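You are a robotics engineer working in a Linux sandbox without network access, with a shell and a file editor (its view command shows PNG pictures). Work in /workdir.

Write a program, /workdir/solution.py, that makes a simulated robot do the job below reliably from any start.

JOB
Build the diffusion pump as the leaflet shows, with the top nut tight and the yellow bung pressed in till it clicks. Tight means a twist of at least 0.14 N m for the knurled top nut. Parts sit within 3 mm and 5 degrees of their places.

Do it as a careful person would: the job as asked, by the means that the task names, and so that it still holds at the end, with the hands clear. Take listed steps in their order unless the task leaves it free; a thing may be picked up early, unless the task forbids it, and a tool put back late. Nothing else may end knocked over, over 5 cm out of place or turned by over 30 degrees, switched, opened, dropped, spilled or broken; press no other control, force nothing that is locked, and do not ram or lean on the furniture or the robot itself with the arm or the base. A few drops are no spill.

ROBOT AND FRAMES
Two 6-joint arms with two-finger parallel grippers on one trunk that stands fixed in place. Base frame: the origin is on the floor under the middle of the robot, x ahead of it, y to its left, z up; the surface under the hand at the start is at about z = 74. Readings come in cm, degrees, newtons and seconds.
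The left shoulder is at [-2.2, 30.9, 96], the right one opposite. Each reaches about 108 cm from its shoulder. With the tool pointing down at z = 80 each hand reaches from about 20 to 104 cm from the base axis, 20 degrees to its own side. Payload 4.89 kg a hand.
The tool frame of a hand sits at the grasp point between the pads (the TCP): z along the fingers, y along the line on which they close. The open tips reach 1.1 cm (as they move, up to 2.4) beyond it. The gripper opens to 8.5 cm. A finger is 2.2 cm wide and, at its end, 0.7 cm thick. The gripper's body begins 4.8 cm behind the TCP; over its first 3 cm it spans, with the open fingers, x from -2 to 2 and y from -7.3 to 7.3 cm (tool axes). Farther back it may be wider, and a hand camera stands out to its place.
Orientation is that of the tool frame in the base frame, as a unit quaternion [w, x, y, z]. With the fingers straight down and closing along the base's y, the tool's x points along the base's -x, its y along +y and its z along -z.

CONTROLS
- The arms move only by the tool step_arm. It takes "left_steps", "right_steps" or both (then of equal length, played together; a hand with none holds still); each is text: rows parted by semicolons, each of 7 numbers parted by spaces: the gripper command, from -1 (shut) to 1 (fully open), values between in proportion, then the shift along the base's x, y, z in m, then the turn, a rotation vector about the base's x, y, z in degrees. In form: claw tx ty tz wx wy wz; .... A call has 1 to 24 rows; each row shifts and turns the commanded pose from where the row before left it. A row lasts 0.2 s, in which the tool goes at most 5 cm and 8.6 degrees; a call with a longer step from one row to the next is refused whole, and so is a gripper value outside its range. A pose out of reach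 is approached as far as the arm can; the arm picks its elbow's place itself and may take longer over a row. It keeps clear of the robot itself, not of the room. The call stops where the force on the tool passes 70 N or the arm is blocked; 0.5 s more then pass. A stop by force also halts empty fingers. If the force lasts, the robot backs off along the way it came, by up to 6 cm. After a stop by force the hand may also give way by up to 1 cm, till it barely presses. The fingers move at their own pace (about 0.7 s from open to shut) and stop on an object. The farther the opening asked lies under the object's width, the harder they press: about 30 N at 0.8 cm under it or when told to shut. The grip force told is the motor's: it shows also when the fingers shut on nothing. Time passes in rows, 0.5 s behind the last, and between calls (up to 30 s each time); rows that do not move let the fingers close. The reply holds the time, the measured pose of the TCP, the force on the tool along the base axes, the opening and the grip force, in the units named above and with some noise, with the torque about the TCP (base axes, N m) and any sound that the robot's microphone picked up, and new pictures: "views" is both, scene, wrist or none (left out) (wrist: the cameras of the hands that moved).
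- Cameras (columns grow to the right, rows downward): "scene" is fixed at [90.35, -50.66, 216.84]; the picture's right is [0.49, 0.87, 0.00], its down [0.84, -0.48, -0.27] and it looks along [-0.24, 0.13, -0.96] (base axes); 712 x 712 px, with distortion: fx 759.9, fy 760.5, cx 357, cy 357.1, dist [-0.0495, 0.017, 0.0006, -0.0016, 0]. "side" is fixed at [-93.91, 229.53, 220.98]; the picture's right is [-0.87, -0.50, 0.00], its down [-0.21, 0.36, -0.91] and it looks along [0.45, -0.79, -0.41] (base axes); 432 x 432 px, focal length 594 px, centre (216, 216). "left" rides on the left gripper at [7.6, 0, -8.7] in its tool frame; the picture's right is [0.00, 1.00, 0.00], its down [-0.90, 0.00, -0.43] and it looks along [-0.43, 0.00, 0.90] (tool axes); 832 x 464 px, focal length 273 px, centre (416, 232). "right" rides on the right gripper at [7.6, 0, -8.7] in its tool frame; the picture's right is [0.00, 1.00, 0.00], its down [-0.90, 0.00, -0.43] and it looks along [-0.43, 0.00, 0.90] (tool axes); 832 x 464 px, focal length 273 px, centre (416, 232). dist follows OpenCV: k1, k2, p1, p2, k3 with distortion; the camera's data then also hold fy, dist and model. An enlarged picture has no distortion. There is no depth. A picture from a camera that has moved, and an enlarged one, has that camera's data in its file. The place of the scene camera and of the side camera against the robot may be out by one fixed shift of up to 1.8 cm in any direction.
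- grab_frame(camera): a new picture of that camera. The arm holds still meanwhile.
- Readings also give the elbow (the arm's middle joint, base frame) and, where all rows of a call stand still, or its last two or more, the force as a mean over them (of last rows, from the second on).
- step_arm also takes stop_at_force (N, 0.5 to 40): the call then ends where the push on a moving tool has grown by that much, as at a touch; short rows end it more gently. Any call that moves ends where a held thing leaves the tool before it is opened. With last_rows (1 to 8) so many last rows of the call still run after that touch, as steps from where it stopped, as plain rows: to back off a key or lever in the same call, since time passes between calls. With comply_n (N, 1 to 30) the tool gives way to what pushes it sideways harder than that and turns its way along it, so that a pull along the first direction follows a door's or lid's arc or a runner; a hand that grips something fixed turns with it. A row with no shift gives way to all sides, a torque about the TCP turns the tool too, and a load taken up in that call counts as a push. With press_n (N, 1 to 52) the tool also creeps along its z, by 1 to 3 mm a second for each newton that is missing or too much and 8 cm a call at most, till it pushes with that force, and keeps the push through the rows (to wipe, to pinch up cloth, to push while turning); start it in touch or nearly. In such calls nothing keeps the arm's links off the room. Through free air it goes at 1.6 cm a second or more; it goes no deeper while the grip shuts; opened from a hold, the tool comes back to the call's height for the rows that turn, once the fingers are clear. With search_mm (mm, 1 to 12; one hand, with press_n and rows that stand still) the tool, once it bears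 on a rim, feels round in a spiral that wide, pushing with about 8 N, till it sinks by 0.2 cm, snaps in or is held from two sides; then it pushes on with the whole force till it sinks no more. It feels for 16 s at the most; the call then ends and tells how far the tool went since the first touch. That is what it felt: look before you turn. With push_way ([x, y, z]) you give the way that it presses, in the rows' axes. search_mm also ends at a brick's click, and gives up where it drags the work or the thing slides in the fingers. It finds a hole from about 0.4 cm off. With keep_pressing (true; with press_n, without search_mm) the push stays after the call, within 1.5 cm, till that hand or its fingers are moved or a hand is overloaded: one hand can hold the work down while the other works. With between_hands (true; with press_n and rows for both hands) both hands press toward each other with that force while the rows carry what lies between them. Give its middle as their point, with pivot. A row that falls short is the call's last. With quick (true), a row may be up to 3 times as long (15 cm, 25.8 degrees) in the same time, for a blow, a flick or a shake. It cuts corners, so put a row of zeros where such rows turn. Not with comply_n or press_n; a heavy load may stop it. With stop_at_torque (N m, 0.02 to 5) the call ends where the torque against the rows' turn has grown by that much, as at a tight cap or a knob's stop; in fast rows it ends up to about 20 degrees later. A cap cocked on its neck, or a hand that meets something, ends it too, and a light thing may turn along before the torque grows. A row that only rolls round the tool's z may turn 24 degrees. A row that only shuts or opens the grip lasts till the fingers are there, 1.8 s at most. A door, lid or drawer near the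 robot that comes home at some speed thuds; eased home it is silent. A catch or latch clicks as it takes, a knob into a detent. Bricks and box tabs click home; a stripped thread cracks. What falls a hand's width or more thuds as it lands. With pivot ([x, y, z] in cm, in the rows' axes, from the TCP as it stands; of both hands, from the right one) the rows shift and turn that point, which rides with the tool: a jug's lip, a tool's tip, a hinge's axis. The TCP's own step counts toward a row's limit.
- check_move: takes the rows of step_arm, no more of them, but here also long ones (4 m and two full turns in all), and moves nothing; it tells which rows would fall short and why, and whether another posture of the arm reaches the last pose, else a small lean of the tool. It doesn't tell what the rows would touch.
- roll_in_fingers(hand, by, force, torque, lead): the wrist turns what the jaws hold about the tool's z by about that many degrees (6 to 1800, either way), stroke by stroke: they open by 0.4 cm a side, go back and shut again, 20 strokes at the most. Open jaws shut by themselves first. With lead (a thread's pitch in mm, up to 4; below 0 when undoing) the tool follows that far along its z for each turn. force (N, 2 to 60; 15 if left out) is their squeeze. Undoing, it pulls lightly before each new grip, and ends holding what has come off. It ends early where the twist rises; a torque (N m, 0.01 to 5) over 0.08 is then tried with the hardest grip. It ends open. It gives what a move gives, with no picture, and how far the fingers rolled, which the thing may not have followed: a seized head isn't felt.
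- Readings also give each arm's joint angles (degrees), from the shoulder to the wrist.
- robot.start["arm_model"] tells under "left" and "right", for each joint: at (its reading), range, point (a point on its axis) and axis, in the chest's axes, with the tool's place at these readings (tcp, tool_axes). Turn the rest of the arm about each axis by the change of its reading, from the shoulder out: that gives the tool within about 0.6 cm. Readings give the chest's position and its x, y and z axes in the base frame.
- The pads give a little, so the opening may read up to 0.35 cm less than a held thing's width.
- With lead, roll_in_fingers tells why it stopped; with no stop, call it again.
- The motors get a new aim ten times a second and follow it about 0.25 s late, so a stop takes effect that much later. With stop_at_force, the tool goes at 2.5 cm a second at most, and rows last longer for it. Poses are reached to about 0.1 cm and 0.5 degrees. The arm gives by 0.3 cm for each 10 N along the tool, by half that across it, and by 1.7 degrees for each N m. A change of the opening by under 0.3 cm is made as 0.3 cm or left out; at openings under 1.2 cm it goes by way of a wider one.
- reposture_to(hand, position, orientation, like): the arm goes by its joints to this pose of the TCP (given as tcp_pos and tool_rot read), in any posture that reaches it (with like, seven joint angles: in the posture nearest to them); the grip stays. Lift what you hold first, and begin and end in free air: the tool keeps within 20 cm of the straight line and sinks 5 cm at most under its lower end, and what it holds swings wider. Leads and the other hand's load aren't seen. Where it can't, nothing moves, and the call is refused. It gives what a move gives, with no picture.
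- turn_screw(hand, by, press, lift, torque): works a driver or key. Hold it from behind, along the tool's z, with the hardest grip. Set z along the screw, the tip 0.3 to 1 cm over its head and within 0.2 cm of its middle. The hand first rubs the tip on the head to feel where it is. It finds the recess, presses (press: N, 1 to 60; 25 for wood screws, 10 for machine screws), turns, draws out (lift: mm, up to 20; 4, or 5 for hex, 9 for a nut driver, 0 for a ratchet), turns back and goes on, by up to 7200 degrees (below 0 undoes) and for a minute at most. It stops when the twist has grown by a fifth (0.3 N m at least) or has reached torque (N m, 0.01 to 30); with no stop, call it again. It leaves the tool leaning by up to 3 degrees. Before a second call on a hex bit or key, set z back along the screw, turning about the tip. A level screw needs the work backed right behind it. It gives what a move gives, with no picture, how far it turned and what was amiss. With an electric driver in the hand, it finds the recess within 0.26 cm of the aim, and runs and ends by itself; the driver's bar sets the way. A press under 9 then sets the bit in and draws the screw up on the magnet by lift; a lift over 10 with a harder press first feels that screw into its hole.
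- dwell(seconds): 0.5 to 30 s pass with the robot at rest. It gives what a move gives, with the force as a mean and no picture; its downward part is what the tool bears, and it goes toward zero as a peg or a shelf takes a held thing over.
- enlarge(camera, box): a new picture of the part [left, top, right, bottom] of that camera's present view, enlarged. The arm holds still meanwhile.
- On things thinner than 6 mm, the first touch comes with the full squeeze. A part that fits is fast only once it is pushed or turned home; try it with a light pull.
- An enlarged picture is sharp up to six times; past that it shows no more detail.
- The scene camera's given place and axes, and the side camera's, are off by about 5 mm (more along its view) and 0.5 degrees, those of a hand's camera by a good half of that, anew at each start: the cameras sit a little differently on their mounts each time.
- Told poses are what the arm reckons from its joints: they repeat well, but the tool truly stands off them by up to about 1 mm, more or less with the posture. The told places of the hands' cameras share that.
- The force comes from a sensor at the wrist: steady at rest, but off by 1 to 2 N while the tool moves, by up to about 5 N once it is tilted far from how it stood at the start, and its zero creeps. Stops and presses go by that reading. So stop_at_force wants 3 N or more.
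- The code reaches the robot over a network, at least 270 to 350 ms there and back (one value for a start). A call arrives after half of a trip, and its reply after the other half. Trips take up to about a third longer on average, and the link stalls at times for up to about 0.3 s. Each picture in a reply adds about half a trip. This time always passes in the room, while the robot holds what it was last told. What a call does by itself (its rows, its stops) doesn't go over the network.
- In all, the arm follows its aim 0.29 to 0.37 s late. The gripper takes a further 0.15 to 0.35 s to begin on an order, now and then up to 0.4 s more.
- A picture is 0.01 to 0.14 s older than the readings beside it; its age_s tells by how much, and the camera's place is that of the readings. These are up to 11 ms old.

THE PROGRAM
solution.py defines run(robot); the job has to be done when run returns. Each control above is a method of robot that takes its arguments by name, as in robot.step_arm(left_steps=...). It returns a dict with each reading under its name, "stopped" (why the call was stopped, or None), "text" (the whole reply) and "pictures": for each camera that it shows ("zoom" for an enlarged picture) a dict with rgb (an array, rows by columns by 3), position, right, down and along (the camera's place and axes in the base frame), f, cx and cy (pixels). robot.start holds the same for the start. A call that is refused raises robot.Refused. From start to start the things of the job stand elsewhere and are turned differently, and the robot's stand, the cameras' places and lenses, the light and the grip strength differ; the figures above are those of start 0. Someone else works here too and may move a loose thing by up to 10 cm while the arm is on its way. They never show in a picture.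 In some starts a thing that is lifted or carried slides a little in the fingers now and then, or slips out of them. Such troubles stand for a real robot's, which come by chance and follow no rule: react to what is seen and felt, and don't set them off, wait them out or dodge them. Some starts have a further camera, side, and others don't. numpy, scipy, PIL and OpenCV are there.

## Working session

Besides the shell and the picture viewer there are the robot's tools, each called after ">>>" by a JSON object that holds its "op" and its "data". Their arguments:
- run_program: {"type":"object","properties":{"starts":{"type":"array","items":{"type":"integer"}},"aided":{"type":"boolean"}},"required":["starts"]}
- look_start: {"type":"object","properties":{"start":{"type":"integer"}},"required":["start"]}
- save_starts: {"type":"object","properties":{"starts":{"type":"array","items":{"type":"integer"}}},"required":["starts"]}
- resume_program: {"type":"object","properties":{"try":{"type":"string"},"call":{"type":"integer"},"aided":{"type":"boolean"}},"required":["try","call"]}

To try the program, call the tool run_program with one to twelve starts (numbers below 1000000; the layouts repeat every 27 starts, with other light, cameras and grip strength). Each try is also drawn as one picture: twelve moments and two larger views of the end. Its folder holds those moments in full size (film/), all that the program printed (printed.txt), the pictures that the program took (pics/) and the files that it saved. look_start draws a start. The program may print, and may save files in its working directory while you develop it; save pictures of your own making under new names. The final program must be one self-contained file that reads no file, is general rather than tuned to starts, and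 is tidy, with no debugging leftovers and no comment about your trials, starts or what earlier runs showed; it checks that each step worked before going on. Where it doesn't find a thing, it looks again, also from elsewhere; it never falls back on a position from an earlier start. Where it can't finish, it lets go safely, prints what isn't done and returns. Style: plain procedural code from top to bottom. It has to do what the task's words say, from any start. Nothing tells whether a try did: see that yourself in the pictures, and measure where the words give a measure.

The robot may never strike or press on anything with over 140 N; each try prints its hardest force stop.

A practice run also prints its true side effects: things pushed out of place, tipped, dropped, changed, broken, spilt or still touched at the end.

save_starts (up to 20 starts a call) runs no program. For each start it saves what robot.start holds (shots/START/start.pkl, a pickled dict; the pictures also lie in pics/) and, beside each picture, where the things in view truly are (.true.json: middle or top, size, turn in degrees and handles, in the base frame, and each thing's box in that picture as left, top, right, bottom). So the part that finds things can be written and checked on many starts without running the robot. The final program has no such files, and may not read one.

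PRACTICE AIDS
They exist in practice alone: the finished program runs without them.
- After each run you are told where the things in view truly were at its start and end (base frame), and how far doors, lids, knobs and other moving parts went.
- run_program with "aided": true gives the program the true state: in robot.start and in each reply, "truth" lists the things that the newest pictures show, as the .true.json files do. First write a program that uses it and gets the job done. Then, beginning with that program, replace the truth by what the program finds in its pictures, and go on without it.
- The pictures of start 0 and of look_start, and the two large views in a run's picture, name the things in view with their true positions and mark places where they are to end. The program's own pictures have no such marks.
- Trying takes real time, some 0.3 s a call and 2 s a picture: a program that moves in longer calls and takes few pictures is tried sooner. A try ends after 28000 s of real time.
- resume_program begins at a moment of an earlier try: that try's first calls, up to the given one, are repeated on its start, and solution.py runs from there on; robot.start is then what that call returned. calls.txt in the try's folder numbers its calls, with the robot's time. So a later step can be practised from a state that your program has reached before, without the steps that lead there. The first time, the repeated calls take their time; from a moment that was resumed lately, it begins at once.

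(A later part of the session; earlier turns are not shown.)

```bash
cd /workdir; ls; cat mk.sh; wc -l src/*; cat src/a_head.py src/b_vision.py
```

```text
__pycache__
cal0.npy
dev.py
ev.py
harness
lib0.py
m1.py
m2.py
m3.py
m4.py
meas.py
meas_in.py
mk.sh
mont.py
mounts.pkl
pics
rect.py
runs
shots
shots.py
solution.py
src
src_v2
start0
t.py
t1.py
t10.py
t11.py
t12.py
t13.py
t14.py
t15.py
t16.py
t2.py
t3.py
t4.py
t5.py
t6.py
t7.py
t8.py
t9.py
v
#!/bin/sh
cd /workdir
if [ "$1" = final ]; then cat src/[a-y]_*.py > solution.py; else cat src/[a-z]_*.py > solution.py; fi
python3 -m py_compile solution.py && wc -l solution.py
  196 src/a_head.py
  290 src/b_vision.py
  165 src/c_room.py
  124 src/d_move.py
  350 src/e_find.py
  263 src/f_handle.py
  201 src/g_build.py
   65 src/z_debug.py
 1654 total
"""Builds the diffusion pump in the leaflet's order.

The hand cameras find the bench, the boiler and the parts by their outlines. Each part is
picked up, measured in the fingers, put on the boiler's axis and checked there. A part that
has fallen is found again and stood up: by leaning the hand if it lies on its side, by
passing it to the other hand if it lies upside down.

Lengths are in cm, angles in degrees, all in the base frame. A hand's pose is
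[x, y, z, yaw, lean]: the fingers always close along a level line. A part's place is
(foot, axis): the middle of its underside and the direction of its top.
"""
import cv2
import numpy as np
from scipy.optimize import least_squares
from scipy.spatial.transform import Rotation

UP = np.array([0.0, 0.0, 1.0])

# The work cell, measured from the bench's near right corner.
BENCH_Z = 74.0
BENCH_SIZE = np.array([80.0, 126.0])
SHELF_CORNER = np.array([-10.3, 36.0])
FILE_CORNER = np.array([53.0, 12.0, 36.0])
DISH = (69.2, 111.3, 8.5, 4.8)
LEAFLET_WIDTH, LEAFLET_HEIGHT, LEAFLET_DEPTH, LEAFLET_SLOPE = 42.0, 26.5, 19.3, 0.46

# The boiler: heights over the bench, how far its side port stands from the rod, and its plate.
ROD_TOP, PORT_TOP, PORT_OUT = 13.8, 4.9, 7.8
PLATE_X, PLATE_Y, PLATE_TOP = 6.0, 5.0, 0.6
# The barrel's coil: its radius, and the heights between which it is wound.
COIL_RADIUS, COIL_LOW, COIL_HIGH = 3.3, 2.9, 7.2
# How far a chimney's side holes are under its top, and how deep a skirt is hollowed.
HOLES_DOWN, SKIRT_HOLLOW = 1.2, 0.9

NUT_TORQUE = 0.2
NUT_PITCH_MM = 1.0


def bored(radius, height):
    return [(0.41, 0), (radius, 0), (radius, height), (0.41, height), (0.35, height - 0.07), (0.35, 0.07)]


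def skirt(radius):
    return [(radius - 0.27, 0), (radius, 0), (radius, 0.89), (0.9, 1.5), (0.35, 1.5), (0.35, SKIRT_HOLLOW + 0.1),
            (0.44, SKIRT_HOLLOW), (radius - 0.35, SKIRT_HOLLOW - 0.05)]


# Cross sections as (radius, height), counterclockwise.
SECTION = {
    "splash plate": bored(2.2, 0.9),
    "large chimney": bored(1.8, 2.4),
    "large skirt": skirt(2.35),
    "medium chimney": bored(1.3, 2.2),
    "medium skirt": skirt(1.9),
    "small chimney": bored(0.9, 2.0),
    "small skirt": skirt(1.5),
    "top nut": bored(1.1, 1.2),
    "cold cap": [(1.3, 0), (1.65, 0), (1.65, 1.42), (1.45, 1.6), (0, 1.6), (0, 1.2), (1.3, 1.2)],
    "barrel": [(2.62, 0), (2.92, 0), (2.92, 12.4), (2.62, 12.4)],
    "bung": [(0, 0), (2.42, 0), (2.58, 0.1), (2.58, 0.72), (2.9, 0.72), (2.9, 0.95), (1.1, 1.0), (1.1, 2.2), (0.9, 2.4), (0, 2.4)],
    "boiler": [(0, 3.0), (4.0, 3.0), (4.0, 3.4), (3.6, 3.4), (3.6, 4.4), (3.15, 4.4), (2.95, 4.2), (2.95, 3.4),
               (0.3, 3.4), (0.3, ROD_TOP - 0.1), (0.2, ROD_TOP), (0, ROD_TOP)],
    "port": [(0, -0.3), (1.5, -0.3), (1.5, 0), (0.85, 0), (0.85, -0.25), (0, -0.25)],
}
RADIUS = {name: max(r for r, _ in section) for name, section in SECTION.items()}
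HEIGHT = {name: max(z for _, z in section) for name, section in SECTION.items()}
OUTERMOST = dict(RADIUS, barrel=COIL_RADIUS)

# The leaflet's steps: the part, the height of its foot over the bench when it is in place,
# the width at which it is gripped, the height over its foot that the finger tips go down to,
# and the tilts at which it can lie after a fall.
STEPS = [
    ("splash plate", 3.4, 4.4, 0.15, (90,)),
    ("large chimney", 4.3, 3.6, 1.0, (90,)),
    ("large skirt", 5.8, 4.7, 0.15, (180,)),
    ("medium chimney", 7.3, 2.6, 0.7, (90,)),
    ("medium skirt", 8.6, 3.8, 0.15, (180,)),
    ("small chimney", 10.1, 1.8, 0.5, (90,)),
    ("small skirt", 11.2, 3.0, 0.15, (180,)),
    ("top nut", 12.7, 2.2, 0.2, (90,)),
    ("cold cap", 12.7, 3.3, 0.2, (90, 180)),
    ("barrel", 3.4, 5.8, 9.4, (90,)),
    ("bung", 15.1, 2.2, 1.15, (144, 180)),
]
PARTS = [step[0] for step in STEPS]
SEAT = {step[0]: BENCH_Z + step[1] for step in STEPS}
WIDTH = {step[0]: step[2] for step in STEPS}
TIP_LEVEL = {step[0]: step[3] for step in STEPS}
FALLEN_TILTS = {step[0]: step[4] for step in STEPS}
# By how much, at least, red outweighs blue on the parts that are not grey.
WARMTH = {"large skirt": 0.3, "medium skirt": 0.3, "small skirt": 0.3, "cold cap": 0.3, "barrel": 0.35, "bung": 0.15}

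CAMERA_AT = np.array([7.6, 0.0, -8.65])
CAMERA_AXES = np.array([[0, 1, 0], [-0.903, 0, -0.43], [-0.43, 0, 0.903]]).T
CAMERA_F, CAMERA_MIDDLE = 272.8, np.array([416.0, 232.0])
OPEN = 8.5

# Each arm's upright axis, the side to which its wrist stands off, and where it waits.
ARM_AXIS = {"right": np.array([6.0, -42.0, 96.0]), "left": np.array([6.0, 42.0, 96.0])}
ARM_SIDE = {"right": 1, "left": -1}
REST = {"right": np.array([36.0, -36.0, 116.0, 0, 0]), "left": np.array([36.0, 44.0, 116.0, 0, 0])}
OTHER = {"right": "left", "left": "right"}
WRIST_BACK = 24.2
HOVER, LIFT = 9.0, 2.5

# The yaws and distances from which the bench is searched, one after the other.
LOOKS = ((0, 32), (70, 24), (-70, 24), (140, 30))

# The share of a part's outline that has to lie on edges of the picture.
GOOD_FIT = 0.45

world = {}


class Trouble(Exception):
    """A step did not go as it should; the text tells what was seen or felt."""


def unit(vector):
    return vector / np.linalg.norm(vector, axis=-1, keepdims=True)


def turn(degrees):
    return Rotation.from_rotvec(degrees, degrees=True).as_matrix()


def heading(degrees):
    angle = np.radians(degrees)
    return np.stack([np.cos(angle), np.sin(angle), 0 * angle], -1)


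def angle_between(a, b):
    return np.degrees(np.arccos(np.clip(a @ b, -1, 1)))


def grid(*spans):
    """All offsets within the given (half span, step) along x, y and z."""
    axes = [np.arange(-round(half / step), round(half / step) + 1) * step for half, step in spans]
    points = np.stack(np.meshgrid(*axes, indexing="ij"), -1).reshape(-1, len(spans))
    return np.pad(points, ((0, 0), (0, 3 - len(spans))))


def tool_axes(pose):
    """The tool's x, y and z axes as columns, for one pose or many."""
    pose = np.asarray(pose, float)
    ahead, lean = heading(pose[..., 3]), np.radians(pose[..., 4:5])
    along = np.sin(lean) * ahead - np.cos(lean) * UP
    across = heading(pose[..., 3] + 90)
    return np.stack([np.cross(across, along), across, along], -1)


def finger_reach(gap):
    """How far the finger tips stand beyond the TCP at this opening."""
    return np.sqrt(5.75 ** 2 - (gap / 2 - 0.55) ** 2) - 3.3


def to_base(frame, points):
    """Points of a frame [x, y, yaw] that lies on the bench, in the base frame."""
    points, frame = np.asarray(points, float), np.asarray(frame, float)
    origin = frame * [1, 1, 0] + BENCH_Z * UP
    return (origin + points[..., :1] * heading(frame[..., 2]) + points[..., 1:2] * heading(frame[..., 2] + 90)
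            + points[..., 2:] * UP)


def to_frame(frame, points):
    return (points - np.array([frame[0], frame[1], BENCH_Z])) @ turn(frame[2] * UP)


def middle_of(name, place):
    return place[0] + place[1] * HEIGHT[name] / 2


def underside(name, axis):
    """How far over its foot the part's lowest point is when its top points this way."""
    coil = OUTERMOST[name] - RADIUS[name]
    return min(z * axis[2] - (r + coil) * np.hypot(axis[0], axis[1]) for r, z in SECTION[name])


def resting(name, point, axis, level=BENCH_Z):
    """The place of a part that rests on this level with its middle over the point."""
    return np.r_[(point - axis * HEIGHT[name] / 2)[:2], level - underside(name, axis)], axis


def tilted_axes(tilt, step):
    """The directions with this tilt from upright, every so many degrees all round."""
    yaws = np.arange(0.0, 360, step if tilt % 180 else 360)
    return np.sin(np.radians(tilt)) * heading(yaws) + np.cos(np.radians(tilt)) * UP


def on_axis(z):
    """The point of the boiler's axis at this height."""
    return np.r_[world["boiler"][:2], z]


def off_axis(point):
    return np.linalg.norm(point[:2] - world["boiler"][:2])

# ---------------------------------------------------------------- pictures and outlines

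def make_view(picture, mount, gap):
    """A hand camera's picture with its corrected place, its edges and where the fingers cover it."""
    told = np.array(picture["position"]), np.stack([picture[k] for k in ("right", "down", "along")], 1)
    view = {"told": told, "f": picture["f"], "middle": np.array([picture["cx"], picture["cy"]]) - 0.5}
    view["eye"], view["axes"] = mounted(told, mount)
    zoomed = picture["f"] > 1.5 * CAMERA_F
    view["rgb"] = cv2.GaussianBlur(picture["rgb"].astype(np.float32), (0, 0), 1.3 if zoomed else 0.8)
    view["open"] = finger_mask(view, gap)
    return view


def mounted(told, mount):
    return told[0] + told[1] @ mount[:3], told[1] @ turn(mount[3:])


def project(view, points):
    local = (np.asarray(points) - view["eye"]) @ view["axes"]
    return local[..., :2] / np.maximum(local[..., 2:], 0.1) * view["f"] + view["middle"]


def on_level(view, pixels, z):
    """The points at height z that these pixels show."""
    flat = (np.asarray(pixels, float) - view["middle"]) / view["f"]
    rays = np.concatenate([flat, np.ones_like(flat[..., :1])], -1) @ view["axes"].T
    return view["eye"] + rays * (z - view["eye"][2]) / np.minimum(rays[..., 2:], -1e-3)


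def pixels_per_cm(view, point):
    return view["f"] / max((point - view["eye"]) @ view["axes"][:, 2], 1.0)


def lookup(image, pixels, outside=0):
    columns, rows = np.round(pixels[..., 0]).astype(int), np.round(pixels[..., 1]).astype(int)
    inside = (columns >= 0) & (columns < image.shape[1]) & (rows >= 0) & (rows < image.shape[0])
    values = image[rows * inside, columns * inside]
    values[~inside] = outside
    return values


def cover(mask, pixels, grow=0):
    """Clears the mask within the hull of these pixels."""
    hull = cv2.convexHull(np.round(np.clip(pixels, -2e4, 2e4)).astype(np.int32))
    cv2.fillConvexPoly(mask, hull, 0)
    if grow:
        cv2.polylines(mask, [hull], True, 0, 2 * grow)


def finger_mask(view, gap):
    mask = np.ones(view["rgb"].shape[:2], np.uint8)
    mask[:2], mask[-2:], mask[:, :2], mask[:, -2:] = 0, 0, 0, 0
    tip, inner = finger_reach(gap), gap / 2
    blocks = [((-1.2, 1.2), (inner + 0.05, inner + 1.4), (tip - 3.8, tip + 0.1)),
              ((-1.6, 1.6), (inner - 0.1, inner + 3.4), (tip - 6.0, tip - 3.4)),
              ((-2.0, 2.0), (0.0, 7.4), (-8.0, -4.5))]
    axes = view["told"][1] @ CAMERA_AXES.T
    tcp = view["told"][0] - axes @ CAMERA_AT
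    for xs, ys, zs in blocks:
        for side in (-1, 1):
            corners = np.array([[x, side * y, z] for x in xs for y in ys for z in zs])
            cover(mask, project(view, tcp + corners @ axes.T))
    return mask


def edge_maps(view):
    """The picture's edges, and for each of eight directions the distance to the next such edge."""
    if "edges" not in view:
        across = cv2.Sobel(view["rgb"], cv2.CV_32F, 1, 0) / 8
        down = cv2.Sobel(view["rgb"], cv2.CV_32F, 0, 1) / 8
        strongest = (across ** 2 + down ** 2).argmax(2)[..., None]
        across, down = (np.take_along_axis(g, strongest, 2)[..., 0] for g in (across, down))
        view["grain"] = max(float(np.median(np.hypot(across, down))), 0.4)
        edges = cv2.Canny((across * 50).astype(np.int16), (down * 50).astype(np.int16),
                          125 * view["grain"], 225 * view["grain"], L2gradient=True) > 0
        direction = np.arctan2(down, across) / np.pi * 8
        distances = []
        for sector in range(8):
            fits = edges & (np.abs((direction - sector + 4) % 8 - 4) < 1.0)
            distances.append(cv2.distanceTransform((~fits).astype(np.uint8), cv2.DIST_L2, 3))
        view["edges"], view["strength"], view["distances"] = edges, np.hypot(across, down), np.stack(distances)
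    return view["distances"]


def solid_of(name):
    """The cross section as a raster of 50 pixels a cm, with its origin at radius 0 and height -1."""
    solids = world.setdefault("solids", {})
    if name not in solids:
        solid = np.zeros((800, 220), np.uint8)
        cv2.fillPoly(solid, [np.round((np.array(SECTION[name]) + [0, 1]) * 50).astype(np.int32)], 1)
        if name == "barrel":
            solid[int(50 * (COIL_LOW + 1)):int(50 * (COIL_HIGH + 1)), 135:int(50 * COIL_RADIUS)] = 1
        solids[name] = cv2.erode(solid, np.ones((3, 3), np.uint8))
    return solids[name]


def frame_of(axis):
    side = unit(np.cross(axis, [0.0, 1.0, 0.0] if abs(axis[1]) < 0.9 else UP))
    return np.stack([side, np.cross(axis, side), axis], 1)


def outline(name, place, eye):
    """The edge points that show from the eye, from the part's foot, with their tangents and weights."""
    foot, axis = place
    frame = frame_of(axis)
    eye = (eye - foot) @ frame
    section = np.array(SECTION[name], float)
    points, tangents, weights = [], [], []
    faces = unit(np.roll(section, -1, 0) - section)
    sharp = (faces * np.roll(faces, 1, 0)).sum(1) < 0.9
    for (r, z), (next_r, next_z), shows in zip(section, np.roll(section, -1, 0), sharp):
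        if r > 0 and shows:
            ring = heading(np.linspace(0, 360, int(12 + 16 * r), endpoint=False))
            points.append(r * ring + z * UP)
            tangents.append(np.cross(UP, ring))
            weights.append(np.full(len(ring), 0.4 if foot[2] + z * axis[2] < BENCH_Z + 0.1 and abs(axis[2]) > 0.9 else 1.0))
        if next_z - z > 0.5 and r > 0:
            cosine = (r + (next_r - r) / (next_z - z) * (eye[2] - z)) / max(np.hypot(eye[0], eye[1]), 1e-6)
            if abs(cosine) < 1:
                share = np.linspace(0.1, 0.9, int(2 + 2.5 * (next_z - z)))[:, None]
                for side in (-1, 1):
                    out = heading(np.degrees(np.arctan2(eye[1], eye[0]) + side * np.arccos(cosine)))
                    low, high = r * out + z * UP, next_r * out + next_z * UP
                    points.append(low + share * (high - low))
                    tangents.append(np.tile(unit(high - low), (len(share), 1)))
                    weights.append(np.full(len(share), 0.6))
    points, tangents, weights = (np.concatenate(a) for a in (points, tangents, weights))
    steps = np.r_[np.arange(0.05, 1, 0.05), np.arange(1, np.hypot(2 * RADIUS[name], HEIGHT[name]), 0.13)]
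    rays = points[:, None] + steps[:, None] * unit(eye - points)[:, None]
    cells = np.stack([np.hypot(rays[..., 0], rays[..., 1]), rays[..., 2] + 1], -1) * 50
    shown = ~lookup(solid_of(name), cells).any(1)
    return points[shown] @ frame.T, tangents[shown] @ frame.T, weights[shown]


def image_normals(view, points, tangents):
    along = project(view, points + 0.01 * tangents) - project(view, points)
    return unit(np.stack([along[:, 1], -along[:, 0]], 1) + 1e-9)


def agreement(view, name, place, offsets, tolerance):
    """For each offset of the place, the share of the outline that lies on like-directed edges."""
    points, tangents, weights = outline(name, place, view["eye"])
    points = points + place[0]
    normals = image_normals(view, points, tangents)
    sector = np.round(np.arctan2(normals[:, 1], normals[:, 0]) / np.pi * 8).astype(int) % 8
    pixels = project(view, points + offsets[:, None])
    seen = lookup(view["open"], pixels) > 0
    columns, rows = (np.round(pixels[..., k]).astype(int) * seen for k in (0, 1))
    near = 1 - (np.minimum(edge_maps(view)[sector, rows, columns], tolerance) / tolerance) ** 2
    return (near * seen) @ weights / np.maximum(seen @ weights, 0.7 * weights.sum())


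def search(view, name, places, offsets, step):
    """The best of these places, each tried at all offsets, with its agreement."""
    tolerance = max(2.0, 1.2 * step * pixels_per_cm(view, places[0][0]))
    best = (-1.0, None)
    for foot, axis in places:
        scores = agreement(view, name, (foot, axis), offsets, tolerance)
        if scores.max() > best[0]:
            best = (scores.max(), (foot + offsets[scores.argmax()], axis))
    return best


def edge_pairs(view, name, place, reach):
    """Outline points, and for each the edge that lies next to it in the picture."""
    edge_maps(view)
    points, tangents, weights = outline(name, place, view["eye"])
    pixels, normals = project(view, points + place[0]), image_normals(view, points + place[0], tangents)
    steps = np.arange(-reach - 1, reach + 1.1, 0.5)
    line = (pixels[:, None] + steps[:, None] * normals[:, None]).astype(np.float32)
    colours = cv2.remap(view["rgb"], line[..., 0], line[..., 1], cv2.INTER_LINEAR, borderMode=cv2.BORDER_REPLICATE)
    slope = np.abs(colours[:, 2:] - colours[:, :-2]).max(2)
    peaks = (slope[:, 1:-1] >= slope[:, :-2]) & (slope[:, 1:-1] > slope[:, 2:])
    index = (peaks * np.sqrt(slope[:, 1:-1]) * np.exp(-(steps[2:-2] / reach) ** 2)).argmax(1)
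    before, at, after = (slope[np.arange(len(index)), index + k] for k in (0, 1, 2))
    shift = steps[index + 2] + 0.25 * np.clip((before - after) / (before - 2 * at + after - 1e-6), -2, 2)
    weights = weights * np.clip(at / view["grain"] / 6 - 0.3, 0, 1) * lookup(view["open"], pixels) * peaks.any(1)
    return points, pixels + shift[:, None] * normals, normals, weights


def misfit(view, points, found, normals, weights, scale):
    error = ((project(view, points) - found) * normals).sum(1) / scale
    return weights * error / np.sqrt(1 + np.abs(error))


def refine(views, name, place, freedom, reaches=(5, 3, 2)):
    """Fits the place to the edges in the views. Each row of freedom is a shift and a turn that it may make."""
    for reach in reaches:
        pairs = [edge_pairs(view, name, place, reach) for view in views]
        pivot = place[1] * HEIGHT[name] / 2

        def errors(amounts):
            move = amounts @ freedom
            middle, spin = place[0] + pivot + move[:3], turn(move[3:])
            return np.concatenate([amounts] + [misfit(view, middle + (points - pivot) @ spin.T, *edges, reach / 4)
                                               for view, (points, *edges) in zip(views, pairs)])

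        move = least_squares(errors, np.zeros(len(freedom)), loss="cauchy", f_scale=1.0, max_nfev=15).x @ freedom
        place = place[0] + pivot + move[:3] - turn(move[3:]) @ pivot, turn(move[3:]) @ place[1]
    return np.mean([agreement(view, name, place, np.zeros((1, 3)), 2.5)[0] for view in views]), place


TUMBLING = np.diag([1.0, 1, 1, 5, 5, 5])
SLIDING, FLOATING, SWIVELLING = TUMBLING[:2], TUMBLING[:3], TUMBLING[[0, 1, 5]]


def locate(view, name, place, spread, rise=0.0):
    """Finds a part within spread of a place, and within rise over or under it."""
    step = max(spread / 9, 0.06)
    _, place = search(view, name, [place], grid((spread, step), (spread, step), (rise, 2 * step)), step)
    fine = step / 3
    _, place = search(view, name, [place], grid((1.3 * step, fine), (1.3 * step, fine), (min(rise, 2 * step), 2 * fine)), fine)
    return refine([view], name, place, FLOATING if rise else SLIDING)


def locate_fallen(view, name, point, tilt, spread):
    """Finds a part that lies on the bench at this tilt, turned any way, within spread of the point."""
    step = spread / 10
    places = [resting(name, point, axis) for axis in tilted_axes(tilt, 12)]
    _, place = search(view, name, places, grid((spread, step), (spread, step)), step)
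    places = [resting(name, middle_of(name, place), turn(yaw * UP) @ place[1]) for yaw in (0, -3, 3, -6, 6, -9, 9)]
    _, place = search(view, name, places, grid((1.3 * step, step / 3), (1.3 * step, step / 3)), step / 3)
    score, place = refine([view], name, place, SWIVELLING)
    return score, top_end_first(view, name, place)


def side_colours(view, name, place, heights):
    """The colours round that side of the part which faces the camera, at these heights over its foot."""
    foot, axis = place
    ring = heading(np.arange(0, 360, 4.0)) @ frame_of(axis).T
    ring = ring[np.argsort(ring @ (foot - view["eye"]))[:30]] * (RADIUS[name] + OUTERMOST[name]) / 2
    return np.array([lookup(view["rgb"], project(view, foot + z * axis + ring)) for z in heights])


def warmth(colours, percentile):
    return np.percentile((colours[..., 0] - colours[..., 2]) / (colours.max(-1) + 5), percentile)


def coil_shows(view, place):
    return warmth(side_colours(view, "barrel", place, np.arange(COIL_LOW + 0.5, 5.3, 0.1)), 75)


def holes_show(view, name, place):
    under, at, over = side_colours(view, name, place, HEIGHT[name] - HOLES_DOWN + np.array([-0.25, 0, 0.25])).mean(2)
    return np.sort(np.minimum(under, over) - at)[-5:].mean()


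def top_end_first(view, name, place):
    """Tells the ends of a lying barrel or chimney apart by its coil or its holes."""
    ways = [place, (place[0] + HEIGHT[name] * place[1], -place[1])]
    if abs(place[1][2]) > 0.5 or not (name == "barrel" or "chimney" in name):
        return place
    return max(ways, key=lambda way: coil_shows(view, way) if name == "barrel" else holes_show(view, name, way))


def colour_fits(view, name, place):
    """Whether the part is brass, copper or yellow if it should be, and grey if not."""
    if name == "barrel":
        return coil_shows(view, place) > WARMTH[name]
    foot, axis = place
    ring = heading(np.arange(0, 360, 10.0)) @ frame_of(axis).T * 0.7 * RADIUS[name]
    face = foot + axis * HEIGHT[name] * (0.5 + 0.45 * unit(view["eye"] - foot) @ axis) + ring
    shade = warmth(lookup(view["rgb"], project(view, face)), 50)
    return shade > WARMTH[name] if name in WARMTH else shade < 0.4


def fit_mount(views, foot):
    """How the camera sits on its mount and where the boiler is, from views of it from several sides."""
    places = [locate(view, "boiler", (foot, UP), 1.5, 1.2)[1] for view in views]
    state = np.r_[np.zeros(6), np.mean([place[0][:2] for place in places], 0), np.zeros(3 * len(views))]
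    for reach in (4, 3, 2, 2):
        pairs = [edge_pairs(view, "boiler", place, reach) for view, place in zip(views, places)]

        def feet(state):
            return np.r_[state[6:8], BENCH_Z] + state[8:].reshape(-1, 3)

        def errors(state):
            parts = [state[:3] / 0.5, state[3:6] / 0.5, state[8:] / 0.006]
            for view, foot, (points, found, normals, weights) in zip(views, feet(state), pairs):
                view["eye"], view["axes"] = mounted(view["told"], state[:6])
                parts.append(misfit(view, foot + points, found, normals, weights, 0.7))
            return np.concatenate(parts)

        state = least_squares(errors, state, max_nfev=30).x
        errors(state)
        places = [(foot, UP) for foot in feet(state)]
    scores = [agreement(view, "boiler", place, np.zeros((1, 3)), 2.5)[0] for view, place in zip(views, places)]
    return state[:6], [place[0] for place in places], scores
```

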